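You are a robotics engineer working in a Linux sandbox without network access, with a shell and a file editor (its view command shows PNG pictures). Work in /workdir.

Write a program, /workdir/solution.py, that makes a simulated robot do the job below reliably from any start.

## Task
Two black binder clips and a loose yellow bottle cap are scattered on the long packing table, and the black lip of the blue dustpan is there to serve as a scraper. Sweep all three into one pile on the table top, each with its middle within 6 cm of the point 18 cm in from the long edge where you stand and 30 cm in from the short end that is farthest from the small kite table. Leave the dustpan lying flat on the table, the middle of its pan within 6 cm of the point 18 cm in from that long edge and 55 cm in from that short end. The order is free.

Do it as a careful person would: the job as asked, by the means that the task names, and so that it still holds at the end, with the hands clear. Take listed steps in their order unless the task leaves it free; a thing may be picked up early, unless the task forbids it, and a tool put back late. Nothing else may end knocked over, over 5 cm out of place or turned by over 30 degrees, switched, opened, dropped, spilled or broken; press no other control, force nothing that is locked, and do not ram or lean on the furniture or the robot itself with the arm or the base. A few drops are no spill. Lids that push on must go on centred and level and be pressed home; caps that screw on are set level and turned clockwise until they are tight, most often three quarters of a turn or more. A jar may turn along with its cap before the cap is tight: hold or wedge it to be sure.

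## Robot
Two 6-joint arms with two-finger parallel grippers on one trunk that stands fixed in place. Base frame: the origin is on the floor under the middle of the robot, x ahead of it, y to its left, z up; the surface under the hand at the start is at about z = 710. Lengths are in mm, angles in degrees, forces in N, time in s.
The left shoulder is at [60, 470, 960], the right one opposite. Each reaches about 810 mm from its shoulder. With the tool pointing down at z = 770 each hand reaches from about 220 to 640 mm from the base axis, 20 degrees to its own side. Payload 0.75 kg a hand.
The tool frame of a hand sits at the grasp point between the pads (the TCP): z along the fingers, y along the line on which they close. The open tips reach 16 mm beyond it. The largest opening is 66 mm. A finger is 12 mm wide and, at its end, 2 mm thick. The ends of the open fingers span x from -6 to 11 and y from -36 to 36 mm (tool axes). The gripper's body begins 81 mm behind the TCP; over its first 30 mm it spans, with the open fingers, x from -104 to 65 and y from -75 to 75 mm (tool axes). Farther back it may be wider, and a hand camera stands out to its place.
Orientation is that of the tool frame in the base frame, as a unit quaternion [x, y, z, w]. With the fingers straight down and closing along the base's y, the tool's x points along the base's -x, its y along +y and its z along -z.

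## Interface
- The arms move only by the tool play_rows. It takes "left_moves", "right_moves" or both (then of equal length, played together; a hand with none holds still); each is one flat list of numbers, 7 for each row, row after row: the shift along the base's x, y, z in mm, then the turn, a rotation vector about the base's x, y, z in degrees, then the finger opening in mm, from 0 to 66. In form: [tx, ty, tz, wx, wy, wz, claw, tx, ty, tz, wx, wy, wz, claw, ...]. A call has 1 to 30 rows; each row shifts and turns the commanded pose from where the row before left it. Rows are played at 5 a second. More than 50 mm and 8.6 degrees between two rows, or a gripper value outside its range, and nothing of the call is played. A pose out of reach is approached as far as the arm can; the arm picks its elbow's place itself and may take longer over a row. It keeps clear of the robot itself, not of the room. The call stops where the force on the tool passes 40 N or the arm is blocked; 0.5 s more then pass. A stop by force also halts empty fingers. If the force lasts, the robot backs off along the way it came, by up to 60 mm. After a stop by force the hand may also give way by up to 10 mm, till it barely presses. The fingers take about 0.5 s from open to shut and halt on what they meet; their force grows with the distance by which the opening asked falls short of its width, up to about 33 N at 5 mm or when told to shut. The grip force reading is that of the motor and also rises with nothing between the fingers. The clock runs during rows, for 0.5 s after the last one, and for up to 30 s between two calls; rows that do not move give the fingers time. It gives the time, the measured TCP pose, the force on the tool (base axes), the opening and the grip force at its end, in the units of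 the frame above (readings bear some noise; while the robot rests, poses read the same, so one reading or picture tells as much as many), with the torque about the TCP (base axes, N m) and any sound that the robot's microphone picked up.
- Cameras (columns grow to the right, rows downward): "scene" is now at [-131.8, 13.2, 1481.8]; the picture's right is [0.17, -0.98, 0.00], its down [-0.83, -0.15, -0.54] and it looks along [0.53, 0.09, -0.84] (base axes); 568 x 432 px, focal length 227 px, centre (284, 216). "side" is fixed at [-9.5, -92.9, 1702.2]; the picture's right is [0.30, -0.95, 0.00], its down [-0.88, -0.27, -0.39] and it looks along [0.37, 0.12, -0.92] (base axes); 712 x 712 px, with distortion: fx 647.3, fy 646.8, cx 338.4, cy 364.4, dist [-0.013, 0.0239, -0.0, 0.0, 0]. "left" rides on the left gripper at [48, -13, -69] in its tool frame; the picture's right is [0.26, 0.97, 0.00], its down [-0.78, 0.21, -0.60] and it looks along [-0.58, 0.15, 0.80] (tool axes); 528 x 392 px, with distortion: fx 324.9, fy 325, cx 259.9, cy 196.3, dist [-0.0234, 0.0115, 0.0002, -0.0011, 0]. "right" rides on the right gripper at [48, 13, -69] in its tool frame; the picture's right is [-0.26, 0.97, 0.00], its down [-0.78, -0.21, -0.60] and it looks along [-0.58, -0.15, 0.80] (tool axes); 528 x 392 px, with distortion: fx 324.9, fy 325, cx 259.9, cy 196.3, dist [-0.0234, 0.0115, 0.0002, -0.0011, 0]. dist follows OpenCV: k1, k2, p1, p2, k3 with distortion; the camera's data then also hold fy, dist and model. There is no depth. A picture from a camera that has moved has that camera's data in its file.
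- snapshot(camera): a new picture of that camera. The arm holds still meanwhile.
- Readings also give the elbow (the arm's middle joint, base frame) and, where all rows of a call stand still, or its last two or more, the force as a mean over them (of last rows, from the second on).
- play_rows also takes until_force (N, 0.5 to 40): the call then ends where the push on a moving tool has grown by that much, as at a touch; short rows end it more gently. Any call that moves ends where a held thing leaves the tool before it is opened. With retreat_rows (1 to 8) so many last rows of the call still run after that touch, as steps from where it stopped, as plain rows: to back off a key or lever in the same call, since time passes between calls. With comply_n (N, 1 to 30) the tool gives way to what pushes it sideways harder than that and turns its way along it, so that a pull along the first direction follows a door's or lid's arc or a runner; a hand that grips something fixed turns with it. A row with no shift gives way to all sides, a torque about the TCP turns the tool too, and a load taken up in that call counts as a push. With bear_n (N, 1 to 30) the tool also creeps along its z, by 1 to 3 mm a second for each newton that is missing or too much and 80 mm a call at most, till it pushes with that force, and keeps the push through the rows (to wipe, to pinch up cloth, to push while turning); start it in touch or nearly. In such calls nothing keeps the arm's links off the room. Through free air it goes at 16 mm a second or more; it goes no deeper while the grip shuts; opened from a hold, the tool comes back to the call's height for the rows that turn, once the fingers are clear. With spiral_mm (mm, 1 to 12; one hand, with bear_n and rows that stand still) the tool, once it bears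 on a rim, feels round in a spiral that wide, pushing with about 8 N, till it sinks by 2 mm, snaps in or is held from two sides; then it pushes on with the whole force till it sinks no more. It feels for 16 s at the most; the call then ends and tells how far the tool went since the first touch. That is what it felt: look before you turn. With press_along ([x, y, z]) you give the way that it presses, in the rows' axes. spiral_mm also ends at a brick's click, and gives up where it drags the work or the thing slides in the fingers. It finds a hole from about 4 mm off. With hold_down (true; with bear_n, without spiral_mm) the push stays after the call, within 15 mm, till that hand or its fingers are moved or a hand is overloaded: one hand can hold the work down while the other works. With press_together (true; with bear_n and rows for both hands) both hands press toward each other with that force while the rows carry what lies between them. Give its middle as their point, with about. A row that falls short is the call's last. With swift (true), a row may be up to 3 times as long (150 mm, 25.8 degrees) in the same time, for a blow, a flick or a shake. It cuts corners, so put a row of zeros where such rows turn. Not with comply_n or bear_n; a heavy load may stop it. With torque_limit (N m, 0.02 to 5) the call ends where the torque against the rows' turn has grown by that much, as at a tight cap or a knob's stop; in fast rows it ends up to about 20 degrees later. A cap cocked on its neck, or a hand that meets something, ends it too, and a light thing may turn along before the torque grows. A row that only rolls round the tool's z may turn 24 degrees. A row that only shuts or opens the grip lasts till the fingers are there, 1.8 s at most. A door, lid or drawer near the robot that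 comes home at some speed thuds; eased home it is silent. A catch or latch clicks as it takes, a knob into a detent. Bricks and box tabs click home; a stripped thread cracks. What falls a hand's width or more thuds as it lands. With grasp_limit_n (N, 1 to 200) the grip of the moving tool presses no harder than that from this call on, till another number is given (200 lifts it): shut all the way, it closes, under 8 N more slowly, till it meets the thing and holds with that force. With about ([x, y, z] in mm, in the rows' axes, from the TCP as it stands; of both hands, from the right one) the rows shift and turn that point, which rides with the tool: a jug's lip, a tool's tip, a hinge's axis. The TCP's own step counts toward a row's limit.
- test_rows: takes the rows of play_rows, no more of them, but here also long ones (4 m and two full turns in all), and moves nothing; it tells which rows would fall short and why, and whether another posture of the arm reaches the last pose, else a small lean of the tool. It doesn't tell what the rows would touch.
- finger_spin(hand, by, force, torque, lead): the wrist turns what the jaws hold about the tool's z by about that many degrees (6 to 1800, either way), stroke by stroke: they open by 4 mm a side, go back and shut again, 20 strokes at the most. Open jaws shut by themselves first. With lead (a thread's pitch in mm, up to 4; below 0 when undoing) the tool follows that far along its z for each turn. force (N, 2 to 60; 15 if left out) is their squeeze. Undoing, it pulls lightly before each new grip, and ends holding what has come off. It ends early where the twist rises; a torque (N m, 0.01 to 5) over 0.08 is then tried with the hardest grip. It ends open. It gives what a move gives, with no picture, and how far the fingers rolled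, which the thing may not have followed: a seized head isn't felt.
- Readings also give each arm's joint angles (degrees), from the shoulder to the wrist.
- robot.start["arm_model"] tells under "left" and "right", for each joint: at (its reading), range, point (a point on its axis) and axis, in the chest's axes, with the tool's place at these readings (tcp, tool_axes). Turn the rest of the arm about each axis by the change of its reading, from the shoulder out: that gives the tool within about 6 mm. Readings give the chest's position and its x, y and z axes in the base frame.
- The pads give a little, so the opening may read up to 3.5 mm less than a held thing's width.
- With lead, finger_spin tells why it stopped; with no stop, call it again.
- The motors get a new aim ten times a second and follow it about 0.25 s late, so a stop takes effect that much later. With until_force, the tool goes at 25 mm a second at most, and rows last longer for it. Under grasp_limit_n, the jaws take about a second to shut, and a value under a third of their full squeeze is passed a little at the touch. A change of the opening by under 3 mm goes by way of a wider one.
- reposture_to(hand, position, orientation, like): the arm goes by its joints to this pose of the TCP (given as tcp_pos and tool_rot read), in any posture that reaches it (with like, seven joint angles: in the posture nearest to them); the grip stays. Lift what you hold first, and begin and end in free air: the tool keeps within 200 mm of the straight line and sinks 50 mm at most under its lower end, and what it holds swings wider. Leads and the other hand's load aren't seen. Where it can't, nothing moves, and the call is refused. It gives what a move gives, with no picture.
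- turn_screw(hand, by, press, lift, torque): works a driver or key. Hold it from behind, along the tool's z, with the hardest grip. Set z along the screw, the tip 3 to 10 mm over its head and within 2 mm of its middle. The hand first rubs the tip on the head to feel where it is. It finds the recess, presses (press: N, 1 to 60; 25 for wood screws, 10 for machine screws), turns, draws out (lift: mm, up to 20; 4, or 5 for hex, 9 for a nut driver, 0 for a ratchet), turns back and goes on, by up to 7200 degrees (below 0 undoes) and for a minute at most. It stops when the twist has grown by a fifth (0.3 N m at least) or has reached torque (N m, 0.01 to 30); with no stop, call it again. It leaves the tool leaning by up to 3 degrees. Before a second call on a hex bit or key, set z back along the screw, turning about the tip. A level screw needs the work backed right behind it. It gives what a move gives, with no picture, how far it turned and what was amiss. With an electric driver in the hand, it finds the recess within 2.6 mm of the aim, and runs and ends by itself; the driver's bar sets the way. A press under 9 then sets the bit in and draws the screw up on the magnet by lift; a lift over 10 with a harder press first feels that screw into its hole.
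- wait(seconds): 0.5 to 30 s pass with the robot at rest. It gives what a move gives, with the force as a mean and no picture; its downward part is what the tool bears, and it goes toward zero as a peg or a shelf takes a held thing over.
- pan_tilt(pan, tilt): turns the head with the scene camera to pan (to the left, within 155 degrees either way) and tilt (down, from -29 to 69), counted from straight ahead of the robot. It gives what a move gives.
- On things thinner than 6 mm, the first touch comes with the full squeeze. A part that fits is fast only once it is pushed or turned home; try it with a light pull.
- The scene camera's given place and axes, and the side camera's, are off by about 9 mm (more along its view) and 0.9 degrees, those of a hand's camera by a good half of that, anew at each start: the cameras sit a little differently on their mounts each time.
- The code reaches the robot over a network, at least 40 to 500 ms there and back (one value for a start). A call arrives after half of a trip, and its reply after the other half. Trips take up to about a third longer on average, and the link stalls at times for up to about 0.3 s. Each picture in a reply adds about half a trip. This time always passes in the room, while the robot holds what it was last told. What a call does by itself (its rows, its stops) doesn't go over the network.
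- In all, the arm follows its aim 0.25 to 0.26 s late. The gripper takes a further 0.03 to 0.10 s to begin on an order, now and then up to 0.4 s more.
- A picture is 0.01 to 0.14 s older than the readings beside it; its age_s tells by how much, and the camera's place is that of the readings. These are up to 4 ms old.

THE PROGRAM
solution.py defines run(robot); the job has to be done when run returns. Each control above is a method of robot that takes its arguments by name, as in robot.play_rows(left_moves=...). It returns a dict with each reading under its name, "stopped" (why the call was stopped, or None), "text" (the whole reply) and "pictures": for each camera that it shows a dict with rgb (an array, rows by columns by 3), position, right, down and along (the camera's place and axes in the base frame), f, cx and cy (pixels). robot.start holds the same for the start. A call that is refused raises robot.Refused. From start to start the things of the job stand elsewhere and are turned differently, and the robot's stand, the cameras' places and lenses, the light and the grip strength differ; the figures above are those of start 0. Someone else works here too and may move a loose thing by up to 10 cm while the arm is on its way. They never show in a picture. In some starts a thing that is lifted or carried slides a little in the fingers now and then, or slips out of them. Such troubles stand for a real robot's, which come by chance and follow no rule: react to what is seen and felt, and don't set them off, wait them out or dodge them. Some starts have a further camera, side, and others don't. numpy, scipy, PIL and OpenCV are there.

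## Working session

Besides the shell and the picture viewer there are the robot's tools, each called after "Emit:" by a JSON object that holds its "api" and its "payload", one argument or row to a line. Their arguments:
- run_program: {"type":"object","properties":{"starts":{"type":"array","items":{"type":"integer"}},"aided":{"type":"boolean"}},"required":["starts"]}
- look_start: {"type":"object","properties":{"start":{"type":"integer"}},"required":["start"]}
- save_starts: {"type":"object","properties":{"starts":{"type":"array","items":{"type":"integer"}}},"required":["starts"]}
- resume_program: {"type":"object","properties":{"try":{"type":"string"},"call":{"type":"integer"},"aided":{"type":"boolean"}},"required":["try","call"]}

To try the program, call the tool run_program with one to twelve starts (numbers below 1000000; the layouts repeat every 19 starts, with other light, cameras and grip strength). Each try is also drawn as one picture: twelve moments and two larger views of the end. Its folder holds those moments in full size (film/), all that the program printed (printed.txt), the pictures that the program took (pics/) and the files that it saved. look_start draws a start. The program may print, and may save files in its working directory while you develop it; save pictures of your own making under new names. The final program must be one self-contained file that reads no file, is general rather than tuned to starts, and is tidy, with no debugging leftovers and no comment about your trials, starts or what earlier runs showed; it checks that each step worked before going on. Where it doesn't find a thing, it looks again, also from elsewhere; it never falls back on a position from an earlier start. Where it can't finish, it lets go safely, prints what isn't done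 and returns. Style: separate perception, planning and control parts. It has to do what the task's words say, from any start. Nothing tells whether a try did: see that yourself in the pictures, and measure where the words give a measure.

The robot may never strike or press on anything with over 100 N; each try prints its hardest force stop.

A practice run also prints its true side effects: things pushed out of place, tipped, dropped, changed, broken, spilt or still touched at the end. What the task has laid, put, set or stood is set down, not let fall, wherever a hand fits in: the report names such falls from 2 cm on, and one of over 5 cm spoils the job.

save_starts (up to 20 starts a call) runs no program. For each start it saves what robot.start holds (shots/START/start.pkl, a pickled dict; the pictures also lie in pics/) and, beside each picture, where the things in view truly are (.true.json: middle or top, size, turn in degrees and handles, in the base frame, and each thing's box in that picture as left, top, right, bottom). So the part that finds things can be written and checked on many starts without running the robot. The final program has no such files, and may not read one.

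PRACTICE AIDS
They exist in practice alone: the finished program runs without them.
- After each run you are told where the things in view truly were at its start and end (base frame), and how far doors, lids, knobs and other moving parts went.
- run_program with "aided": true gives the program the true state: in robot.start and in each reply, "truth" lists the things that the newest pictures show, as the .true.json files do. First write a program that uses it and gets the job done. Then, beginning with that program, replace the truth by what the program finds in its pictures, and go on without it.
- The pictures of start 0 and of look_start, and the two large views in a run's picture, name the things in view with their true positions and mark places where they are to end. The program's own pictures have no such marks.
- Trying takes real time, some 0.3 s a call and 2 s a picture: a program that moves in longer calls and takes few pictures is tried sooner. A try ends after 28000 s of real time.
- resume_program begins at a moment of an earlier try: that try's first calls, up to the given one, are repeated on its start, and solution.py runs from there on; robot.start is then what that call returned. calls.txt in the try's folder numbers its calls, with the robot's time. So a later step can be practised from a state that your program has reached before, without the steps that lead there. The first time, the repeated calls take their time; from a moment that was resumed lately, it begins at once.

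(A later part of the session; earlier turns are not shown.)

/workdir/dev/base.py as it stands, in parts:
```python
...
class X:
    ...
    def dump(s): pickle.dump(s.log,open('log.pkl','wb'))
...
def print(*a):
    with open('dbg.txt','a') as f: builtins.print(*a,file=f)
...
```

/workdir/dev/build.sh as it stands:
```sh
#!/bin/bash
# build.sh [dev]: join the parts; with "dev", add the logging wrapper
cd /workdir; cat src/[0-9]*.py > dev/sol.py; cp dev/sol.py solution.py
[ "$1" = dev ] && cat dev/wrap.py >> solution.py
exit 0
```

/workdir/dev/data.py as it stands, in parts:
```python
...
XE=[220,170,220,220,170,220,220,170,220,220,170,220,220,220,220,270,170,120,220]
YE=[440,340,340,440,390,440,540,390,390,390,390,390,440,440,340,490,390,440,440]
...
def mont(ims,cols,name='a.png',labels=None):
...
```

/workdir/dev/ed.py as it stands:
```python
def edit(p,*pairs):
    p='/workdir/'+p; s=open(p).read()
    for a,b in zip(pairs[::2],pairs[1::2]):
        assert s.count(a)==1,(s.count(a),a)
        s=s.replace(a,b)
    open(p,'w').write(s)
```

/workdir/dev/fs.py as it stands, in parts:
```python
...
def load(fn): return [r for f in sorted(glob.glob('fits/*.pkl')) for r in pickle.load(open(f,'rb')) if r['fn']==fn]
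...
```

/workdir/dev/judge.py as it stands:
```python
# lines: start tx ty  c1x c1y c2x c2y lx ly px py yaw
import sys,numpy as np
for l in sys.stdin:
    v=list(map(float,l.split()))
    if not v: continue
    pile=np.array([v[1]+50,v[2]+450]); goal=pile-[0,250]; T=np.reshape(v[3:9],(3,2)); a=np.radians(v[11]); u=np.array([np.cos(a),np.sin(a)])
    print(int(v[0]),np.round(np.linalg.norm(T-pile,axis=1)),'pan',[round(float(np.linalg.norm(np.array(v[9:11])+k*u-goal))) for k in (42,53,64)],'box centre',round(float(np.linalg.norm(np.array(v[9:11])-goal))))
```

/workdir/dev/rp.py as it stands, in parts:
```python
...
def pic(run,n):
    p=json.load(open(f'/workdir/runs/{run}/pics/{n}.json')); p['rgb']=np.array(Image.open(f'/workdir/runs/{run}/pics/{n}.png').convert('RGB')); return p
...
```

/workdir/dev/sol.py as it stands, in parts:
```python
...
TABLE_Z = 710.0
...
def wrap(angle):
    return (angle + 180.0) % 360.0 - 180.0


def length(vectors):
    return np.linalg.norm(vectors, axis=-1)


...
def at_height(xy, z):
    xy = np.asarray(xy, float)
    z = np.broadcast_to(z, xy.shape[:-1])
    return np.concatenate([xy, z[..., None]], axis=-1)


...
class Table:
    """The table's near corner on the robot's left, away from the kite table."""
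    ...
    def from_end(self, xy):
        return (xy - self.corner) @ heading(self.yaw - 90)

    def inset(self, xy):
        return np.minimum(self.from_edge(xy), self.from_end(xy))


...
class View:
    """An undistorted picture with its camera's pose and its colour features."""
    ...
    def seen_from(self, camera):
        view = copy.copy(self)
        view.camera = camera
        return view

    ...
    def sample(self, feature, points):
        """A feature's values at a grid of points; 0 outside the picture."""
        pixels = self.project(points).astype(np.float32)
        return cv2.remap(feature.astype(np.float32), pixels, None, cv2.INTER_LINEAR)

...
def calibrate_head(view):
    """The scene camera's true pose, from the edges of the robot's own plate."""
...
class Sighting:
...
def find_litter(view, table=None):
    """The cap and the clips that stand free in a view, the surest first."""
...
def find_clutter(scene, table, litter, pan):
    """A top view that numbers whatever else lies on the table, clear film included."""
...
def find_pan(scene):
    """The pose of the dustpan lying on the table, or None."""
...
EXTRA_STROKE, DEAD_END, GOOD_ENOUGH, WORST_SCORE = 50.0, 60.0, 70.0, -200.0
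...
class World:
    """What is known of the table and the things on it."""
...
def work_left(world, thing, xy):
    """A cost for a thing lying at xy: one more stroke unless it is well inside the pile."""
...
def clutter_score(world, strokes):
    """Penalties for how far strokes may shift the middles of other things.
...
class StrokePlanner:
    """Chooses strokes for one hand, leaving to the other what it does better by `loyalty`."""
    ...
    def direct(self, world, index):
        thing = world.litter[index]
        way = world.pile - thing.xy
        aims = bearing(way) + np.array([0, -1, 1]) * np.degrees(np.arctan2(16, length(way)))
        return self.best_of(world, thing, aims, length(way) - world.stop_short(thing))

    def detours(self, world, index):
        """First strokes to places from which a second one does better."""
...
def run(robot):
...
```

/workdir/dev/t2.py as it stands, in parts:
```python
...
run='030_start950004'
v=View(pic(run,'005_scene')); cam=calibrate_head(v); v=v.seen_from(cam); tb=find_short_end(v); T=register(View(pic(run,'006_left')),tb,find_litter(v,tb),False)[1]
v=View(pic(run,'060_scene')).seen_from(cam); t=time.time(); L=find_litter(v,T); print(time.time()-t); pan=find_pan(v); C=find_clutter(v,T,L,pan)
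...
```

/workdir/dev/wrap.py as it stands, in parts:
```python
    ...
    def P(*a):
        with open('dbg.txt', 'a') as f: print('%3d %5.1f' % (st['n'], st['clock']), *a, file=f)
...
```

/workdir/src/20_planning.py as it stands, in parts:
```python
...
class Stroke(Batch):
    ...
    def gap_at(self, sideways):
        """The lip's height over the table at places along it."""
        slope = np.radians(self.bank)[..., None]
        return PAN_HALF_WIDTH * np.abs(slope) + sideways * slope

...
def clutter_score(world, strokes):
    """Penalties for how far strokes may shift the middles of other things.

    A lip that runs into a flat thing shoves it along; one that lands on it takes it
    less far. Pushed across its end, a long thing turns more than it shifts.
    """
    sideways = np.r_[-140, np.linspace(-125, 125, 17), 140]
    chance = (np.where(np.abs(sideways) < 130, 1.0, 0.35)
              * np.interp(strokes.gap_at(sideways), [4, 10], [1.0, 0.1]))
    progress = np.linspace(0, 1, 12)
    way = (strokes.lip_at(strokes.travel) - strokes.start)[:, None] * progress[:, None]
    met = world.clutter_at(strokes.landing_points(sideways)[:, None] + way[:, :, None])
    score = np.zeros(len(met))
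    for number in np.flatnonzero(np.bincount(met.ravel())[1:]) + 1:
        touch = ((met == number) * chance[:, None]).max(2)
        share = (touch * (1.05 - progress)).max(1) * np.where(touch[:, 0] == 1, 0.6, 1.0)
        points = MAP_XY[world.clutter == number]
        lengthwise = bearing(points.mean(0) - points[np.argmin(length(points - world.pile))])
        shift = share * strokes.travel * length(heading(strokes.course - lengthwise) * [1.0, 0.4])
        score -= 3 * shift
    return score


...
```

Emit:
{"api": "run_program", "payload": {
  "starts": [950004,950005,950006,950007,950008,950009,950010,950011,950017,855004,855008,855007]
}}

```text
start 950004: the program ran to its end; ended at 147 s after 76 calls; force stops 0; side effects: none; picture: runs/031_start950004/film.png
truly, at the start (base frame, mm): binder clip middle [417.0, 196.0, 718.0], turned 90.0 degrees; packing table front top [300.0, -360.0, 710.0], turned -90.0 degrees; binder clip middle [478.0, -105.0, 718.0], turned 163.0 degrees; lid middle [270.0, -20.0, 717.0], turned -90.0 degrees; dustpan middle [322.0, -336.0, 742.0], turned -179.0 degrees
truly, at the end (base frame, mm): binder clip middle [354.0, 83.0, 718.0], turned 76.0 degrees; packing table front top [300.0, -360.0, 710.0], turned -90.0 degrees; binder clip middle [336.0, 47.0, 718.0], turned 136.0 degrees; lid middle [315.0, 72.0, 717.0], turned -116.0 degrees; dustpan middle [351.0, -108.0, 742.0], turned -74.0 degrees
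The clips and the cap are in the pile, and the dustpan lies at its place.

start 950005: the program ran to its end; ended at 171 s after 81 calls; force stops 0; side effects: none; picture: runs/031_start950005/film.png
truly, at the start (base frame, mm): binder clip middle [340.0, 313.0, 718.0], turned -51.0 degrees; packing table front top [350.0, -310.0, 710.0], turned -90.0 degrees; binder clip middle [509.0, 136.0, 718.0], turned 68.0 degrees; lid middle [320.0, 30.0, 717.0], turned -90.0 degrees; dustpan middle [393.0, -301.0, 742.0], turned 88.0 degrees
truly, at the end (base frame, mm): binder clip middle [396.0, 175.0, 718.0], turned -55.0 degrees; packing table front top [350.0, -310.0, 710.0], turned -90.0 degrees; binder clip middle [399.0, 136.0, 718.0], turned 80.0 degrees; lid middle [382.0, 116.0, 717.0], turned -83.0 degrees; dustpan middle [382.0, -69.0, 742.0], turned -61.0 degrees
The clips and the cap are in the pile, and the dustpan lies at its place.

start 950006: the program ran to its end; ended at 137 s after 80 calls; force stops 0; side effects: none; picture: runs/031_start950006/film.png
truly, at the start (base frame, mm): binder clip middle [314.0, 371.0, 718.0], turned 152.0 degrees; packing table front top [350.0, -210.0, 710.0], turned -90.0 degrees; binder clip middle [545.0, 71.0, 718.0], turned 111.0 degrees; lid middle [320.0, 130.0, 717.0], turned -90.0 degrees; dustpan middle [365.0, -252.0, 742.0], turned 0.0 degrees
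truly, at the end (base frame, mm): binder clip middle [379.0, 253.0, 718.0], turned 97.0 degrees; packing table front top [350.0, -210.0, 710.0], turned -90.0 degrees; binder clip middle [412.0, 210.0, 718.0], turned 152.0 degrees; lid middle [384.0, 222.0, 717.0], turned -84.0 degrees; dustpan middle [373.0, 39.0, 742.0], turned -62.0 degrees
The clips and the cap are in the pile, and the dustpan lies at its place.

start 950007: the program ran to its end; ended at 172 s after 79 calls; force stops 0; side effects: none; picture: runs/031_start950007/film.png
truly, at the start (base frame, mm): binder clip middle [422.0, 299.0, 718.0], turned 134.0 degrees; packing table front top [300.0, -360.0, 710.0], turned -90.0 degrees; binder clip middle [447.0, 51.0, 718.0], turned -40.0 degrees; lid middle [270.0, -20.0, 717.0], turned -90.0 degrees; dustpan middle [313.0, -286.0, 742.0], turned -93.0 degrees
truly, at the end (base frame, mm): binder clip middle [380.0, 100.0, 718.0], turned 152.0 degrees; packing table front top [300.0, -360.0, 710.0], turned -90.0 degrees; binder clip middle [378.0, 68.0, 718.0], turned -52.0 degrees; lid middle [332.0, 61.0, 717.0], turned -111.0 degrees; dustpan middle [348.0, -112.0, 742.0], turned -76.0 degrees
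The clips and the cap are in the pile, and the dustpan lies at its place.

start 950008: the program ran to its end; ended at 167 s after 87 calls; force stops 0; side effects: none; picture: runs/031_start950008/film.png
truly, at the start (base frame, mm): binder clip middle [335.0, 329.0, 718.0], turned -160.0 degrees; packing table front top [350.0, -360.0, 710.0], turned -90.0 degrees; binder clip middle [551.0, -63.0, 718.0], turned 34.0 degrees; lid middle [320.0, -20.0, 717.0], turned -90.0 degrees; dustpan middle [401.0, -321.0, 742.0], turned -4.0 degrees
truly, at the end (base frame, mm): binder clip middle [400.0, 102.0, 718.0], turned -144.0 degrees; packing table front top [350.0, -360.0, 710.0], turned -90.0 degrees; binder clip middle [399.0, 53.0, 718.0], turned 107.0 degrees; lid middle [375.0, 84.0, 717.0], turned -103.0 degrees; dustpan middle [378.0, -104.0, 742.0], turned -60.0 degrees
The clips and the cap are in the pile, and the dustpan lies at its place.

start 950009: the program ran to its end; ended at 154 s after 77 calls; force stops 0; side effects: none; picture: runs/031_start950009/film.png
truly, at the start (base frame, mm): binder clip middle [251.0, 206.0, 718.0], turned 112.0 degrees; packing table front top [350.0, -360.0, 710.0], turned -90.0 degrees; binder clip middle [527.0, -92.0, 718.0], turned -167.0 degrees; lid middle [320.0, -20.0, 717.0], turned -90.0 degrees; dustpan middle [339.0, -379.0, 742.0], turned 87.0 degrees
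truly, at the end (base frame, mm): binder clip middle [375.0, 105.0, 718.0], turned 135.0 degrees; packing table front top [350.0, -360.0, 710.0], turned -90.0 degrees; binder clip middle [417.0, 85.0, 718.0], turned 129.0 degrees; lid middle [377.0, 70.0, 717.0], turned -95.0 degrees; dustpan middle [385.0, -115.0, 742.0], turned -61.0 degrees
The clips and the cap are in the pile, and the dustpan lies at its place.

start 950010: the program ran to its end; ended at 135 s after 75 calls; force stops 0; side effects: none; picture: runs/031_start950010/film.png
truly, at the start (base frame, mm): binder clip middle [369.0, 190.0, 718.0], turned 43.0 degrees; packing table front top [300.0, -360.0, 710.0], turned -90.0 degrees; binder clip middle [456.0, -19.0, 718.0], turned 33.0 degrees; lid middle [270.0, -20.0, 717.0], turned -90.0 degrees; dustpan middle [332.0, -244.0, 742.0], turned -93.0 degrees
truly, at the end (base frame, mm): binder clip middle [350.0, 126.0, 718.0], turned 69.0 degrees; packing table front top [300.0, -360.0, 710.0], turned -90.0 degrees; binder clip middle [353.0, 80.0, 718.0], turned 38.0 degrees; lid middle [327.0, 76.0, 717.0], turned -95.0 degrees; dustpan middle [349.0, -116.0, 742.0], turned -76.0 degrees
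The clips and the cap are in the pile, and the dustpan lies at its place.

start 950011: the program ran to its end; ended at 166 s after 78 calls; force stops 0; side effects: none; picture: runs/031_start950011/film.png
truly, at the start (base frame, mm): binder clip middle [442.0, 304.0, 718.0], turned -114.0 degrees; packing table front top [350.0, -360.0, 710.0], turned -90.0 degrees; binder clip middle [511.0, 4.0, 718.0], turned -143.0 degrees; lid middle [320.0, -20.0, 717.0], turned -90.0 degrees; dustpan middle [410.0, -368.0, 742.0], turned 90.0 degrees
truly, at the end (base frame, mm): binder clip middle [425.0, 114.0, 718.0], turned -64.0 degrees; packing table front top [350.0, -360.0, 710.0], turned -90.0 degrees; binder clip middle [403.0, 72.0, 718.0], turned -127.0 degrees; lid middle [369.0, 97.0, 717.0], turned -84.0 degrees; dustpan middle [386.0, -122.0, 742.0], turned -61.0 degrees
The clips and the cap are in the pile, and the dustpan lies at its place.

start 950017: the program ran to its end; ended at 221 s after 132 calls; force stops 0; side effects: none; picture: runs/031_start950017/film.png
truly, at the start (base frame, mm): binder clip middle [335.0, 320.0, 718.0], turned 134.0 degrees; packing table front top [250.0, -310.0, 710.0], turned -90.0 degrees; binder clip middle [403.0, 6.0, 718.0], turned -74.0 degrees; lid middle [220.0, 30.0, 717.0], turned -90.0 degrees; dustpan middle [310.0, -318.0, 742.0], turned 90.0 degrees
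truly, at the end (base frame, mm): binder clip middle [326.0, 162.0, 718.0], turned 172.0 degrees; packing table front top [250.0, -310.0, 710.0], turned -90.0 degrees; binder clip middle [331.0, 115.0, 718.0], turned -105.0 degrees; lid middle [291.0, 127.0, 717.0], turned -83.0 degrees; dustpan middle [328.0, -57.0, 742.0], turned -102.0 degrees
Trying again: the dustpan left the fingers
The clips and the cap are in the pile, and the dustpan lies at its place.

start 855004: the program ran to its end; ended at 158 s after 91 calls; force stops 0; side effects: none; picture: runs/031_start855004/film.png
truly, at the start (base frame, mm): binder clip middle [417.0, 196.0, 718.0], turned 90.0 degrees; packing table front top [300.0, -360.0, 710.0], turned -90.0 degrees; binder clip middle [478.0, -105.0, 718.0], turned 163.0 degrees; lid middle [270.0, -20.0, 717.0], turned -90.0 degrees; dustpan middle [322.0, -336.0, 742.0], turned -179.0 degrees
truly, at the end (base frame, mm): binder clip middle [371.0, 83.0, 718.0], turned 61.0 degrees; packing table front top [300.0, -360.0, 710.0], turned -90.0 degrees; binder clip middle [346.0, 52.0, 718.0], turned 132.0 degrees; lid middle [329.0, 79.0, 717.0], turned -93.0 degrees; dustpan middle [346.0, -107.0, 742.0], turned -75.0 degrees
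Trying again: the dustpan is not where it was seen
The clips and the cap are in the pile, and the dustpan lies at its place.

start 855008: the program ran to its end; ended at 196 s after 100 calls; force stops 0; side effects: none; picture: runs/031_start855008/film.png
truly, at the start (base frame, mm): binder clip middle [335.0, 329.0, 718.0], turned -160.0 degrees; packing table front top [350.0, -360.0, 710.0], turned -90.0 degrees; binder clip middle [551.0, -63.0, 718.0], turned 34.0 degrees; lid middle [320.0, -20.0, 717.0], turned -90.0 degrees; dustpan middle [401.0, -321.0, 742.0], turned -4.0 degrees
truly, at the end (base frame, mm): binder clip middle [387.0, 118.0, 718.0], turned -157.0 degrees; packing table front top [350.0, -360.0, 710.0], turned -90.0 degrees; binder clip middle [408.0, 68.0, 718.0], turned 7.0 degrees; lid middle [372.0, 80.0, 717.0], turned -81.0 degrees; dustpan middle [386.0, -121.0, 742.0], turned -61.0 degrees
The clips and the cap are in the pile, and the dustpan lies at its place.

start 855007: the program ran to its end; ended at 145 s after 75 calls; force stops 0; side effects: none; picture: runs/031_start855007/film.png
truly, at the start (base frame, mm): binder clip middle [422.0, 299.0, 718.0], turned 134.0 degrees; packing table front top [300.0, -360.0, 710.0], turned -90.0 degrees; binder clip middle [447.0, 51.0, 718.0], turned -39.0 degrees; lid middle [270.0, -20.0, 717.0], turned -90.0 degrees; dustpan middle [313.0, -286.0, 742.0], turned -93.0 degrees
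truly, at the end (base frame, mm): binder clip middle [377.0, 98.0, 718.0], turned 165.0 degrees; packing table front top [300.0, -360.0, 710.0], turned -90.0 degrees; binder clip middle [380.0, 61.0, 718.0], turned -62.0 degrees; lid middle [335.0, 69.0, 717.0], turned -92.0 degrees; dustpan middle [349.0, -114.0, 742.0], turned -77.0 degrees
The clips and the cap are in the pile, and the dustpan lies at its place.
```

```bash
cd /workdir/dev && ./build.sh; python3 judge.py <<'E'
950004 300 -360 354 83 336 47 315 72 351 -108 -74
950005 350 -310 396 175 399 136 382 116 382 -69 -61
950006 350 -210 379 253 412 210 384 222 373 39 -62
950007 300 -360 380 100 378 68 332 61 348 -112 -76
950008 350 -360 400 102 399 53 375 84 378 -104 -60
950009 350 -360 375 105 417 85 377 70 385 -115 -61
950010 300 -360 350 126 353 80 327 76 349 -116 -76
950011 350 -360 425 114 403 72 369 97 386 -122 -61
950017 250 -310 326 162 331 115 291 127 328 -57 -102
855004 300 -360 371 83 346 52 329 79 346 -107 -75
855008 350 -360 387 118 408 68 372 80 386 -121 -61
855007 300 -360 377 98 380 61 335 69 349 -114 -77
E
cat > slv.py <<'E'
from rp import *
from data import XE,YE
import glob,os
from multiprocessing import Pool
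def sleeves(v,T):
    w=ndimage.gaussian_filter(v.sample(v.warmth,at_height(G,TABLE_Z)),2); m=(w<.85)&(T.inset(G)>10)&(T.from_end(G)<330)&(ndimage.minimum_filter(v.sample(v.light,at_height(G,TABLE_Z)),5)>.7)&(abs(v.sample(v.greenness,at_height(G,TABLE_Z)))<.05)
    l,n=ndimage.label(ndimage.binary_opening(m,np.ones((12,12)))); o=[]
    for k in range(1,n+1):
        p=G[l==k]
        if np.ptp(p[:,0])>400:
            x0=p[:,0].min(); o.append((x0,p[abs(p[:,0]-x0-375)<150].mean(0)[1],len(p)*4/np.ptp(p[:,0])))
    return np.array(sorted(o,key=lambda q:q[1]))
G=np.array([200,-100])+2.*np.moveaxis(np.indices((560,350)),0,-1)
def one(run):
    s=int(run.split('start')[1])%19; T=Table(np.array([XE[s],YE[s]]),0.)
    N=[os.path.basename(f)[:-4] for f in sorted(glob.glob(f'../runs/{run}/pics/*_scene.png'))][1:]
    cam=calibrate_head(View(pic(run,N[0]))); a,b=(sleeves(View(pic(run,n)).seen_from(cam),T) for n in (N[0],N[-1]))
    return s,run,(round(length((a-b)[:,:2]).max()) if a.shape==b.shape and len(a) else '?')
if __name__=='__main__':
    runs=[d[8:] for d in sorted(glob.glob('../runs/0[2-9]*_start*')) if os.path.exists(d+'/pics/006_left.png')]
    with Pool(2) as P: R=P.map(one,runs)
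    for s in range(19): print(s,[r[2] for r in R if r[0]==s])
E
python3 slv.py
```

```text
950004 [ 8. 45. 39.] pan [17, 16, 21] box centre 52
950005 [35.  4. 30.] pan [5, 9, 20] box centre 45
950006 [25. 32. 24.] pan [14, 3, 8] box centre 56
950007 [32. 36. 34.] pan [11, 11, 20] box centre 48
950008 [12. 37. 26.] pan [20, 11, 10] box centre 60
950009 [29. 18. 30.] pan [10, 11, 19] box centre 47
950010 [36. 10. 27.] pan [10, 14, 23] box centre 44
950011 [35. 18. 32.] pan [6, 14, 25] box centre 40
950017 [34. 40. 16.] pan [23, 17, 18] box centre 60
855004 [22. 38. 24.] pan [14, 10, 15] box centre 53
855008 [31. 23. 30.] pan [7, 14, 24] box centre 41
855007 [28. 42. 26.] pan [10, 12, 21] box centre 46
0 [0, 126, 3, '?', 0, 2, 1, '?']
1 ['?', 1, '?', 0, '?', 2, 2, 0]
2 [0, '?', '?', 0, '?', 1]
3 ['?', '?', '?', 2, 2, '?']
4 ['?', 2, '?', 1, 2, '?', '?', 1, 3]
5 [2, '?', '?', '?', 0]
6 [3, 6, '?', '?', 0, '?', 1, 2]
7 [2, 2, 2, 1, 3, 78, 1]
8 ['?', 1, 2, '?', '?', 0, 1, '?', '?']
9 ['?', 2, 2, 1, '?', '?', '?']
10 [100, '?', 2, 8, 2, 2, 2]
11 ['?', '?', '?', '?', 2, 2]
12 ['?', 95, 2, 2, 94]
13 [2, 1, '?', 4]
14 [12, '?', '?', '?', '?', '?']
15 ['?', 1, 0, '?', 1]
16 [15, 1, 34, 0, 19, '?', '?']
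17 [2, '?', 4, 0, 0, 0, 0, 0, 0, 0, 176, '?', '?', 2]
18 [2, '?', '?', 2, 1]
```

```bash
cd /workdir/dev && cat > slv2.py <<'E'
from slv import *
def im(run):
    s=int(run.split('start')[1])%19; T=Table(np.array([XE[s],YE[s]]),0.); G=T.corner+[1050,0]-4.*np.moveaxis(np.indices((240,100)),0,-1)
    N=[os.path.basename(f)[:-4] for f in sorted(glob.glob(f'../runs/{run}/pics/*_scene.png'))][1:]
    cam=calibrate_head(View(pic(run,N[0]))); V=[View(pic(run,n)).seen_from(cam) for n in (N[0],N[-1])]
    a,b=(((1-v.sample(v.warmth,at_height(G,TABLE_Z)))*700).clip(0,255) for v in V)
    return np.dstack([a,b,b]).astype(np.uint8)
if __name__=='__main__':
    runs=[d[8:] for d in sorted(glob.glob('../runs/0[2-9]*_start*')) if os.path.exists(d+'/pics/006_left.png')]
    runs=sorted([r for r in runs if int(r.split('start')[1])%19 in (3,4,7,10,11,12,14,16,17)],key=lambda r:int(r.split('start')[1])%19)
    with Pool(2) as P: mont(P.map(im,runs),17,labels=[str(int(r.split('start')[1])%19)+' r'+r[:3] for r in runs])
E
python3 slv2.py
```

```text
(no output)
```

View /workdir/pics/a.png

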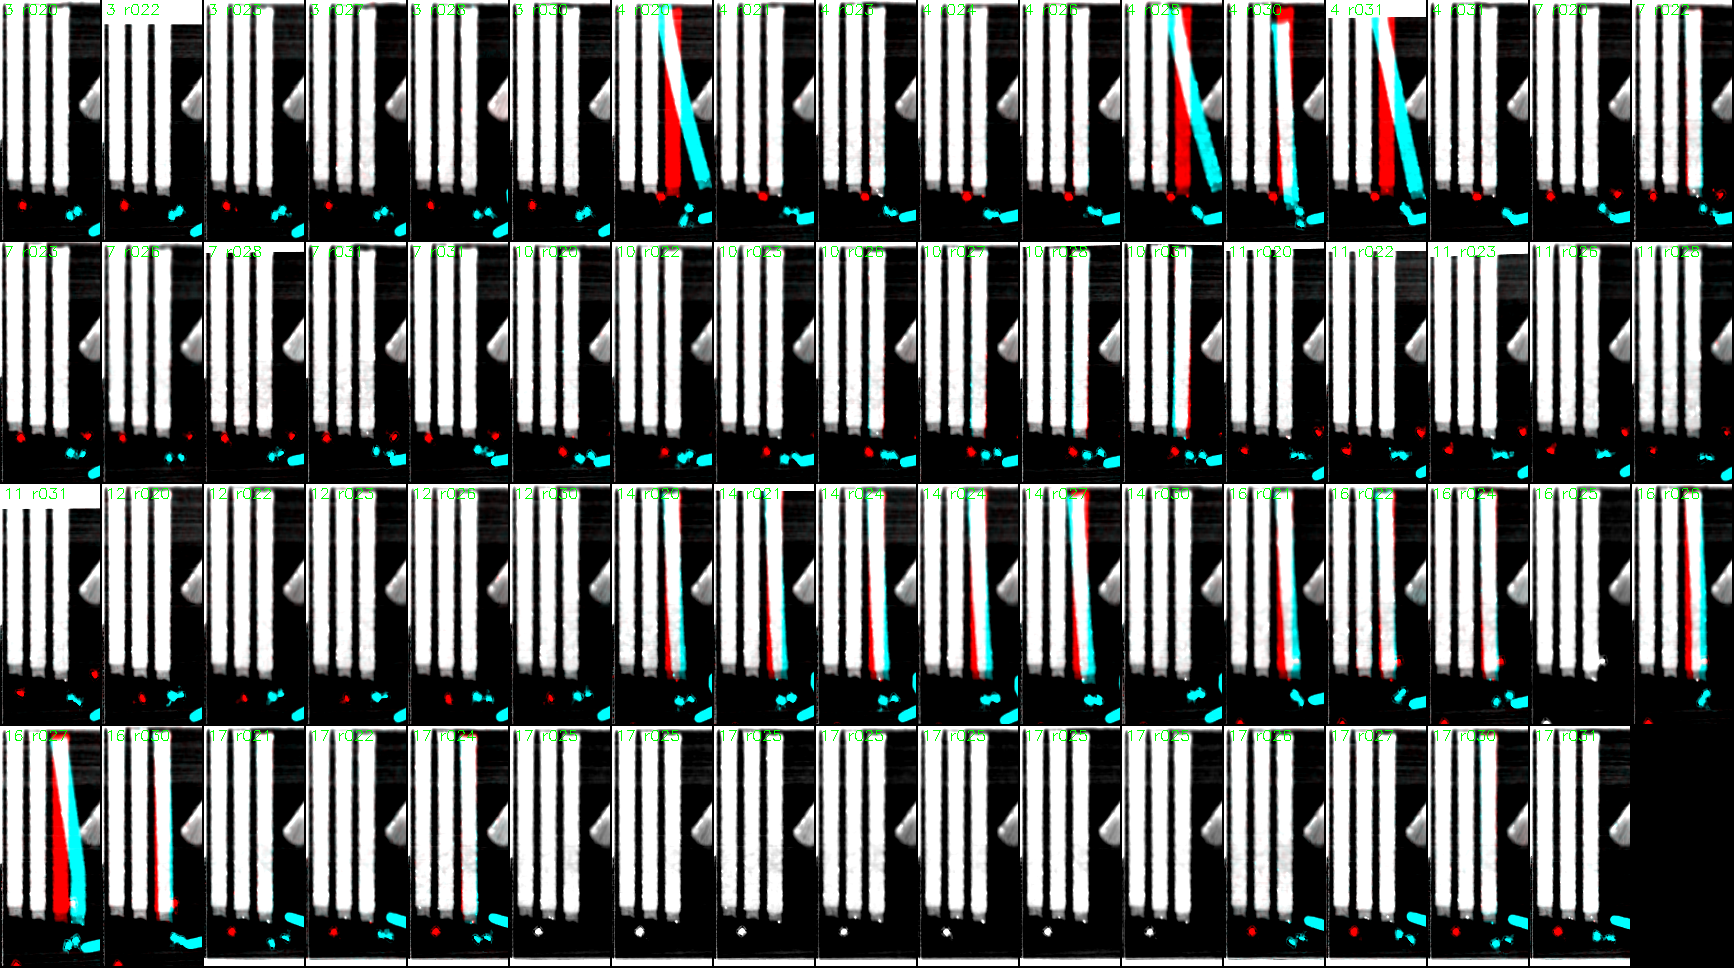

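```bash
cd /workdir/dev && cat > opt.py <<'E'
from rp import *
from data import XE,YE
import glob,os,pickle
from multiprocessing import Pool
def world(run):
    s=int(run.split('start')[1])%19; T=Table(np.array([XE[s],YE[s]]),0.); v=View(pic(run,'005_scene')); v=v.seen_from(calibrate_head(v)); L=find_litter(v,T)
    return s,run,World(T,find_clutter(v,T,L,find_pan(v)),L)
def txt(W,w,h,s): return '%4d %s %s%s c%d f%d t%d cl%d'%(w,h[0],'B' if s.bank else '','drag' if s.drawn else 'push',wrap(s.course),wrap(s.front),s.travel,-clutter_score(W,s[None])[0])
def one(a):
    s,run,W=a; t=min([t for t in W.litter if t.kind=='clip'],key=lambda t:length(t.xy-W.pile-[110,90]))
    W=replace(W,litter=[t,Sighting('cap',W.pile+[-23,-4],1),Sighting('clip',W.pile+[-2,-19],1,frozenset(range(0,360,15)))]); P=StrokePlanner('left',40,60 if s!=16 else 0,[])
    o=list(P.direct(W,0))
    if all(w<work_left(W,t,t.xy)-GOOD_ENOUGH for w,*_ in o): o+=P.detours(W,0)
    o.sort(key=lambda o:-o[0]); return '%d %s %s '%(s,run[:3],(t.xy-W.pile).round())+' | '.join(txt(W,*q) for q in o[:3])
if __name__=='__main__':
    with Pool(2) as P:
        if not os.path.exists('opt.pkl'):
            runs=[d[8:] for d in sorted(glob.glob('../runs/0[2-9]*_start*')) if os.path.exists(d+'/pics/006_left.png') and int(d.split('start')[1])%19 in (4,7,10,11,16)]
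            pickle.dump(sorted(P.map(world,runs),key=lambda a:a[:2]),open('opt.pkl','wb'))
        print('\n'.join(P.map(one,pickle.load(open('opt.pkl','rb')))))
E
time python3 opt.py; grep -h "SWEEP\|SEEN" ../runs/027_start570016/dbg.txt ../runs/026_start380016/dbg.txt ../runs/027_start380014/dbg.txt | cut -c1-160
```

```text
4 020 [ 80. 103.]  -79 l Bpush c-81 f-102 t203 cl102 | -119 l Bpush c-107 f-107 t90 cl95 | -132 l Bpush c-67 f-67 t195 cl159
4 021 [ 83. 103.]  -98 l Bpush c-85 f-96 t197 cl149 | -121 l Bpush c-108 f-108 t90 cl96 | -126 l Bpush c-68 f-68 t195 cl157
4 023 [ 83. 103.]  -68 l Bpush c-82 f-103 t203 cl102 | -117 l Bpush c-108 f-108 t90 cl96 | -124 l Bdrag c-115 f-136 t169 cl234
4 024 [ 82. 104.]  -68 l Bpush c-82 f-103 t203 cl102 | -116 l Bpush c-108 f-108 t90 cl95 | -122 l Bpush c-65 f-76 t197 cl142
4 026 [ 81. 104.]  -49 l Bpush c-84 f-95 t197 cl98 |  -92 l Bdrag c-114 f-135 t171 cl208 |  -94 l Bpush c-101 f-122 t94 cl58
4 028 [ 81. 103.]  -52 l Bpush c-88 f-88 t195 cl67 |  -86 l Bpush c-114 f-135 t163 cl198 |  -90 l Bpush c-104 f-115 t91 cl59
4 030 [ 82. 102.]  -69 l Bpush c-82 f-103 t203 cl102 | -116 l Bpush c-108 f-108 t90 cl95 | -120 l Bpush c-71 f-60 t197 cl134
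4 031 [ 83. 104.]  -63 l Bpush c-82 f-103 t203 cl102 | -112 l Bpush c-108 f-108 t90 cl96 | -124 l Bpush c-65 f-76 t197 cl142
4 031 [ 82. 102.]  -69 l Bpush c-82 f-103 t203 cl102 |  -99 l Bdrag c-115 f-136 t169 cl209 | -117 l Bpush c-108 f-108 t90 cl96
7 020 [ 81. 218.]   66 l Bdrag c-100 f-121 t274 cl102 |   35 l Bdrag c-90 f-90 t97 cl10 |    4 l Bdrag c-110 f-110 t97 cl54
7 022 [ 81. 214.]   61 l Bpush c-103 f-114 t256 cl100 |   23 l Bdrag c-90 f-90 t97 cl10 |    0 l Bdrag c-104 f-125 t211 cl81
7 023 [ 84. 217.]   70 l Bpush c-103 f-114 t260 cl104 |   34 l Bdrag c-91 f-91 t97 cl10 |    7 l Bdrag c-104 f-125 t214 cl83
7 026 [ 82. 217.]   69 l Bpush c-103 f-114 t259 cl103 |   36 l Bdrag c-90 f-90 t97 cl10 |    5 l Bdrag c-104 f-125 t214 cl83
7 028 [ 82. 218.]   72 l Bpush c-103 f-114 t260 cl103 |   39 l Bdrag c-90 f-90 t97 cl10 |    9 l Bdrag c-104 f-125 t214 cl83
7 031 [ 81. 217.]   78 l Bpush c-106 f-106 t256 cl99 |   40 l Bdrag c-90 f-90 t97 cl10 |   15 l Bdrag c-107 f-118 t207 cl78
7 031 [ 83. 217.]   55 l Bpush c-100 f-121 t268 cl108 |   28 l Bdrag c-90 f-90 t97 cl10 |    2 l Bdrag c-110 f-110 t97 cl54
10 020 [28. 86.]   82 l push c-114 f-125 t116 cl0
10 022 [28. 86.]   83 l push c-114 f-125 t116 cl0
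10 023 [28. 87.]   82 l Bpush c-107 f-107 t116 cl19
10 026 [27. 87.]   83 l Bpush c-107 f-107 t115 cl19
10 027 [28. 85.]   82 l push c-114 f-125 t116 cl0
10 028 [27. 86.]   82 l Bpush c-107 f-107 t115 cl19
10 031 [29. 86.]   84 l push c-115 f-126 t117 cl0
11 020 [ 25. 217.]  194 l drag c-99 f-88 t252 cl0
11 022 [ 24. 216.]  191 l drag c-99 f-88 t250 cl0
11 023 [ 26. 217.]  193 l drag c-100 f-89 t251 cl0
11 026 [ 26. 217.]  195 l drag c-92 f-92 t248 cl0
11 028 [ 25. 216.]  197 l drag c-92 f-92 t248 cl0
11 031 [ 25. 216.]  192 l drag c-99 f-88 t251 cl0
16 021 [157.  11.]    0 l push c-96 f-96 t90 cl74 |  -27 l push c-96 f-96 t135 cl111 |  -31 l push c-116 f-116 t90 cl105
16 022 [157.  11.]    5 l push c-96 f-96 t90 cl74 |  -22 l push c-96 f-96 t135 cl111 |  -26 l push c-116 f-116 t90 cl105
16 024 [157.  11.]    1 l push c-96 f-96 t90 cl75 |  -23 l push c-96 f-96 t135 cl112 |  -27 l push c-116 f-116 t90 cl106
16 025 [157.  11.]    1 l push c-96 f-96 t90 cl75 |  -23 l push c-96 f-96 t135 cl112 |  -69 l push c-116 f-116 t90 cl106
16 026 [157.  10.]   -4 l push c-96 f-96 t90 cl75 |  -28 l push c-96 f-96 t135 cl113 |  -34 l push c-116 f-116 t90 cl107
16 027 [156.  11.]    1 l push c-95 f-95 t90 cl75 |  -23 l push c-95 f-95 t135 cl112 |  -26 l push c-115 f-115 t90 cl106
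16 030 [159.  12.]    1 l push c-95 f-95 t90 cl74 |  -23 l push c-95 f-95 t135 cl112 |  -28 l push c-115 f-115 t90 cl106
  6   8.8 SEEN cap(272,-20):135 clip(506,101):153 clip(258,324):253
 16  28.2 SEEN cap(272,-20):135 clip(506,101):153 clip(258,324):253
 25  56.6 SEEN cap(272,-20):135 clip(506,101):153 clip(258,324):253
 37  74.9 SEEN cap(271,-20):136 clip(506,101):153 clip(258,324):253
 37  74.9 SWEEP left drag (185,338)->(327,310) yaw 179 pitch 39 skew 11 bank 0 score 55 exp (271,-20) (506,101) (347,311)
 49  97.0 SEEN cap(271,-20):136 clip(357,309):220 clip(506,101):153
 49  97.0 SWEEP left drag (328,372)->(313,105) yaw 107 pitch 47 skew 21 bank 0 score 172 exp (271,-20) (367,103) (506,101)
 61 122.5 SEEN cap(271,-20):136 clip(506,101):153 clip(353,112):22
 61 122.5 SWEEP left drag (267,-85)->(342,16) yaw -126 pitch 31 skew 0 bank 0 score 141 exp (339,70) (506,101) (353,112)
 73 145.7 SEEN cap(338,67):26 clip(506,101):153 clip(354,112):23
 73 145.7 SWEEP left push (512,159)->(503,69) yaw -95 pitch 39 skew 0 bank 0 score -48 exp (338,67) (502,56) (354,112)
 82 157.8 SEEN cap(338,67):26 clip(353,112):23 clip(498,31):156
 91 177.1 SEEN cap(339,69):24 clip(353,111):22 clip(498,31):156
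101 196.1 SEEN cap(338,67):26 clip(353,111):22 clip(498,31):156
101 196.1 SWEEP right drag (539,98)->(463,-26) yaw 58 pitch 31 skew 0 bank 0 score -95 exp (338,67) (353,111) (451,-45)
112 214.8 SEEN cap(338,67):26 clip(444,-58):172 clip(353,111):22
112 214.8 SWEEP right push (415,-152)->(296,5) yaw 127 pitch 47 skew 0 bank 0 score 152 exp (338,67) (352,64) (353,111)
121 228.0 SEEN cap(331,71):28 clip(343,145):57 clip(362,67):23
131 253.9 SEEN cap(331,71):28 clip(362,67):23 clip(343,145):57
141 267.4 SEEN cap(332,71):27 clip(344,146):57 clip(362,67):23
141 267.4 SWEEP left push (350,203)->(341,121) yaw -96 pitch 47 skew 0 bank 0 score 107 exp (332,71) (340,108) (362,67)
150 279.9 SEEN cap(318,50):52 clip(372,47):46 clip(340,108):23
150 279.9 SWEEP left drag (384,-32)->(372,50) yaw -92 pitch 31 skew -11 bank 0 score 109 exp (317,93) (370,73) (340,108)
161 292.8 SEEN cap(310,93):43 clip(337,120):34 clip(361,90):8
170 307.3 SEEN cap(309,93):43 clip(337,119):34 clip(361,90):7
  6   9.2 SEEN cap(272,-21):135 clip(507,100):156 clip(258,323):251
 16  31.8 SEEN cap(272,-21):135 clip(507,100):156 clip(259,324):251
 26  63.7 SEEN cap(272,-21):135 clip(507,100):156 clip(259,323):251
 38  84.5 SEEN cap(272,-21):135 clip(507,100):156 clip(259,323):251
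 38  84.5 SWEEP left drag (186,304)->(327,274) yaw 179 pitch 39 skew 11 bank 0 score 56 exp (272,-21) (507,100) (348,310)
 50 108.3 SEEN cap(272,-21):135 clip(358,305):215 clip(508,101):156
 50 108.3 SWEEP left drag (268,-86)->(345,21) yaw -125 pitch 31 skew 0 bank 0 score 142 exp (341,75) (358,305) (508,101)
 61 129.1 SEEN cap(342,70):21 clip(358,305):215 clip(508,101):157
 61 129.1 SWEEP left drag (420,372)->(412,126) yaw 88 pitch 47 skew 0 bank 5 score 124 exp (342,70) (352,109) (508,101)
 73 156.1 SEEN cap(340,68):24 clip(357,102):14 clip(507,97):156
 73 156.1 SWEEP left push (518,155)->(501,65) yaw -89 pitch 39 skew 11 bank 0 score -78 exp (340,68) (357,102) (501,52)
 82 174.5 SEEN cap(340,68):24 clip(507,33):165 clip(357,101):13
 82 174.5 SWEEP left drag (563,-63)->(368,-14) yaw -14 pitch 31 skew 0 bank 5 score 113 exp (340,68) (366,69) (357,101)
 93 194.6 SEEN cap(302,73):51 clip(367,66):27 clip(342,111):23
102 212.4 SEEN cap(302,73):51 clip(366,66):27 clip(342,111):23
112 230.6 SEEN cap(302,73):51 clip(341,111):23 clip(367,66):27
112 230.6 SWEEP right push (268,38)->(309,38) yaw 0 pitch 55 skew 0 bank 0 score 65 exp (330,74) (341,111) (367,66)
123 244.9 SEEN cap(338,60):32 clip(392,65):47 clip(347,114):24
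123 244.9 SWEEP right push (369,-31)->(322,24) yaw 130 pitch 39 skew 0 bank 0 score 77 exp (335,63) (374,86) (347,114)
132 259.4 SEEN cap(336,61):32 clip(348,113):23 clip(378,93):27
141 275.4 SEEN cap(336,61):32 clip(348,113):23 clip(379,94):27
  6   9.7 SEEN cap(322,-69):135 clip(289,254):241 clip(552,-107):211
 16  32.3 SEEN cap(322,-69):135 clip(288,254):241 clip(553,-107):211
 16  32.3 SWEEP right drag (567,-198)->(377,-39) yaw -39 pitch 47 skew 0 bank 0 score 166 exp (314,-63) (288,254) (401,19)
 27  54.0 SEEN cap(321,-69):135 clip(406,24):17 clip(289,254):241
 27  54.0 SWEEP right push (373,-139)->(435,-30) yaw 60 pitch 47 skew 0 bank 0 score 128 exp (376,28) (406,24) (289,254)
 38  75.0 SEEN cap(374,25):30 clip(408,25):16 clip(289,254):241
 47 102.1 SEEN cap(374,25):31 clip(289,254):241 clip(408,25):16
 59 123.6 SEEN cap(373,25):31 clip(408,24):17 clip(289,254):241
 59 123.6 SWEEP left drag (216,257)->(358,251) yaw 177 pitch 39 skew 0 bank 0 score 34 exp (373,25) (408,24) (379,250)
 71 150.9 SEEN cap(374,25):31 clip(388,257):217 clip(408,25):16
 71 150.9 SWEEP left drag (354,324)->(351,78) yaw 89 pitch 55 skew 0 bank 0 score 197 exp (374,25) (385,60) (408,25)
 83 176.8 SEEN cap(374,25):31 clip(398,76):36 clip(406,25):15
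 83 176.8 SWEEP left push (371,127)->(400,74) yaw -61 pitch 47 skew 0 bank 0 score 97 exp (374,25) (406,62) (406,25)
 94 197.6 SEEN cap(372,19):36 clip(421,43):19 clip(422,1):44
 94 197.6 SWEEP left drag (400,-81)->(387,-3) yaw -81 pitch 31 skew 0 bank 0 score 90 exp (369,36) (421,43) (419,25)
105 216.8 SEEN cap(369,31):33 clip(415,47):15 clip(420,78):42
105 216.8 SWEEP left push (440,143)->(390,98) yaw -137 pitch 47 skew 0 bank 0 score 96 exp (369,31) (415,47) (404,63)
114 231.4 SEEN cap(365,26):38 clip(400,60):20 clip(397,30):11
123 250.7 SEEN cap(366,26):37 clip(402,62):21 clip(399,31):9
real	0m47.545s
user	1m22.864s
sys	0m1.071s
```

```bash
cd /workdir/dev && python3 sim.py > simD0.txt; python3 - <<'E'
from ed import edit
edit('src/20_planning.py','''    A lip that runs into a flat thing shoves it along; one that lands on it takes it
    less far. Pushed across its end, a long thing turns more than it shifts.
''','''    A lip that runs into a flat thing shoves it along; one that lands on it takes it
    less far, and a raised end that starts over it hardly at all. Pushed across its
    end, a long thing turns more than it shifts.
''','''    chance = (np.where(np.abs(sideways) < 130, 1.0, 0.35)
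              * np.interp(strokes.gap_at(sideways), [4, 10], [1.0, 0.1]))
''','''    gap = strokes.gap_at(sideways)[:, None]
    chance = np.where(np.abs(sideways) < 130, 1.0, 0.35) * np.interp(gap, [5, 10], [1.0, 0.1])
''','''        touch = ((met == number) * chance[:, None]).max(2)
''','''        passes_over = (met[:, :1] == number) & (gap > 4)
        touch = ((met == number) * np.where(passes_over, np.minimum(chance, 0.3), chance)).max(2)
''')
E
./build.sh; python3 opt.py;  python3 sim.py > simD1.txt; diff <(sed 's/ [0-9.]*s / /' simD0.txt) <(sed 's/ [0-9.]*s / /' simD1.txt); cut -c1-12 simD1.txt | tr '\n' ' '
```

```text
4 020 [ 80. 103.]  -22 l Bdrag c-124 f-135 t163 cl149 |  -49 l Bpush c-127 f-127 t90 cl85 |  -54 l Bdrag c-127 f-127 t140 cl134
4 021 [ 83. 103.]  -21 l Bdrag c-125 f-136 t167 cl154 |  -49 l Bpush c-128 f-128 t90 cl86 |  -55 l Bdrag c-128 f-128 t140 cl135
4 023 [ 83. 103.]  -13 l Bpush c-128 f-128 t156 cl150 |  -51 l Bpush c-128 f-128 t135 cl129 |  -55 l Bpush c-128 f-128 t90 cl87
4 024 [ 82. 104.]  -22 l Bpush c-124 f-113 t159 cl145 |  -53 l Bpush c-128 f-128 t90 cl86 |  -59 l Bdrag c-128 f-128 t140 cl134
4 026 [ 81. 104.]  -12 l Bpush c-124 f-135 t158 cl143 |  -44 l Bpush c-127 f-127 t135 cl127 |  -48 l Bpush c-127 f-127 t90 cl85
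4 028 [ 81. 103.]  -11 l Bpush c-128 f-128 t155 cl148 |  -50 l Bpush c-128 f-128 t135 cl128 |  -53 l Bpush c-128 f-128 t90 cl85
4 030 [ 82. 102.]  -21 l Bpush c-125 f-114 t157 cl143 |  -53 l Bpush c-128 f-128 t135 cl129 |  -55 l Bpush c-128 f-128 t90 cl87
4 031 [ 83. 104.]  -17 l Bpush c-125 f-114 t159 cl146 |  -49 l Bpush c-128 f-128 t90 cl86 |  -52 l Bdrag c-128 f-128 t142 cl136
4 031 [ 82. 102.]  -21 l Bpush c-124 f-113 t157 cl144 |  -53 l Bpush c-128 f-128 t135 cl129 |  -56 l Bpush c-128 f-128 t90 cl87
7 020 [ 81. 218.]   66 l Bdrag c-100 f-121 t274 cl102 |   35 l Bdrag c-90 f-90 t97 cl10 |   -1 l Bdrag c-110 f-110 t99 cl54
7 022 [ 81. 214.]   61 l Bpush c-103 f-114 t256 cl100 |   23 l Bdrag c-90 f-90 t97 cl10 |    0 l Bdrag c-104 f-125 t211 cl81
7 023 [ 84. 217.]   70 l Bpush c-103 f-114 t260 cl104 |   34 l Bdrag c-91 f-91 t97 cl10 |    7 l Bdrag c-104 f-125 t214 cl83
7 026 [ 82. 217.]   69 l Bpush c-103 f-114 t259 cl103 |   36 l Bdrag c-90 f-90 t97 cl10 |    5 l Bdrag c-104 f-125 t214 cl83
7 028 [ 82. 218.]   72 l Bpush c-103 f-114 t260 cl103 |   39 l Bdrag c-90 f-90 t97 cl10 |    9 l Bdrag c-104 f-125 t214 cl83
7 031 [ 81. 217.]   78 l Bpush c-106 f-106 t256 cl99 |   40 l Bdrag c-90 f-90 t97 cl10 |   15 l Bdrag c-107 f-118 t207 cl78
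7 031 [ 83. 217.]   55 l Bpush c-100 f-121 t268 cl108 |   28 l Bdrag c-90 f-90 t97 cl10 |   -3 l Bdrag c-110 f-110 t97 cl60
10 020 [28. 86.]   82 l push c-114 f-125 t116 cl0
10 022 [28. 86.]   83 l push c-114 f-125 t116 cl0
10 023 [28. 87.]   82 l Bpush c-107 f-107 t116 cl19
10 026 [27. 87.]   83 l Bpush c-107 f-107 t115 cl19
10 027 [28. 85.]   82 l push c-114 f-125 t116 cl0
10 028 [27. 86.]   82 l Bpush c-107 f-107 t115 cl19
10 031 [29. 86.]   84 l push c-115 f-126 t117 cl0
11 020 [ 25. 217.]  194 l drag c-99 f-88 t252 cl0
11 022 [ 24. 216.]  191 l drag c-99 f-88 t250 cl0
11 023 [ 26. 217.]  193 l drag c-100 f-89 t251 cl0
11 026 [ 26. 217.]  195 l drag c-92 f-92 t248 cl0
11 028 [ 25. 216.]  197 l drag c-92 f-92 t248 cl0
11 031 [ 25. 216.]  192 l drag c-99 f-88 t251 cl0
16 021 [157.  11.]    0 l push c-96 f-96 t90 cl74 |  -27 l push c-96 f-96 t135 cl111 |  -31 l push c-116 f-116 t90 cl105
16 022 [157.  11.]    5 l push c-96 f-96 t90 cl74 |  -22 l push c-96 f-96 t135 cl111 |  -26 l push c-116 f-116 t90 cl105
16 024 [157.  11.]    1 l push c-96 f-96 t90 cl75 |  -23 l push c-96 f-96 t135 cl112 |  -27 l push c-116 f-116 t90 cl106
16 025 [157.  11.]    1 l push c-96 f-96 t90 cl75 |  -23 l push c-96 f-96 t135 cl112 |  -69 l push c-116 f-116 t90 cl106
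16 026 [157.  10.]   -4 l push c-96 f-96 t90 cl75 |  -28 l push c-96 f-96 t135 cl113 |  -34 l push c-116 f-116 t90 cl107
16 027 [156.  11.]    1 l push c-95 f-95 t90 cl75 |  -23 l push c-95 f-95 t135 cl112 |  -26 l push c-115 f-115 t90 cl106
16 030 [159.  12.]    1 l push c-95 f-95 t90 cl74 |  -23 l push c-95 f-95 t135 cl112 |  -28 l push c-115 f-115 t90 cl106
0 True 1.8s  1 True 13.0s 2 True 8.8s  3 True 6.1s  4 True 6.8s  5 True 8.9s  6 True 1.8s  7 True 7.5s  8 True 10.4s 9 True 7.9s  10 True 5.9s 11 True 8.3s 12 True 4.7s 13 True 9.9s 14 True 8.7s 15 True 6.4s 16 True 12.4 17 True 13.0 18 True 11.2 
```

```bash
cd /workdir && dev/build.sh && awk 'length>100' solution.py; cmp solution.py dev/sol.py && cp solution.py dev/solution_v9_plain.py && cp -r src dev/src_v9; python3 -c "print([(s,s%19) for s in (475004,475023,475042,475061,475080,475099,475016,475035,475054,475014,475033,475007)])"
```

```text
[(475004, 4), (475023, 4), (475042, 4), (475061, 4), (475080, 4), (475099, 4), (475016, 16), (475035, 16), (475054, 16), (475014, 14), (475033, 14), (475007, 7)]
```

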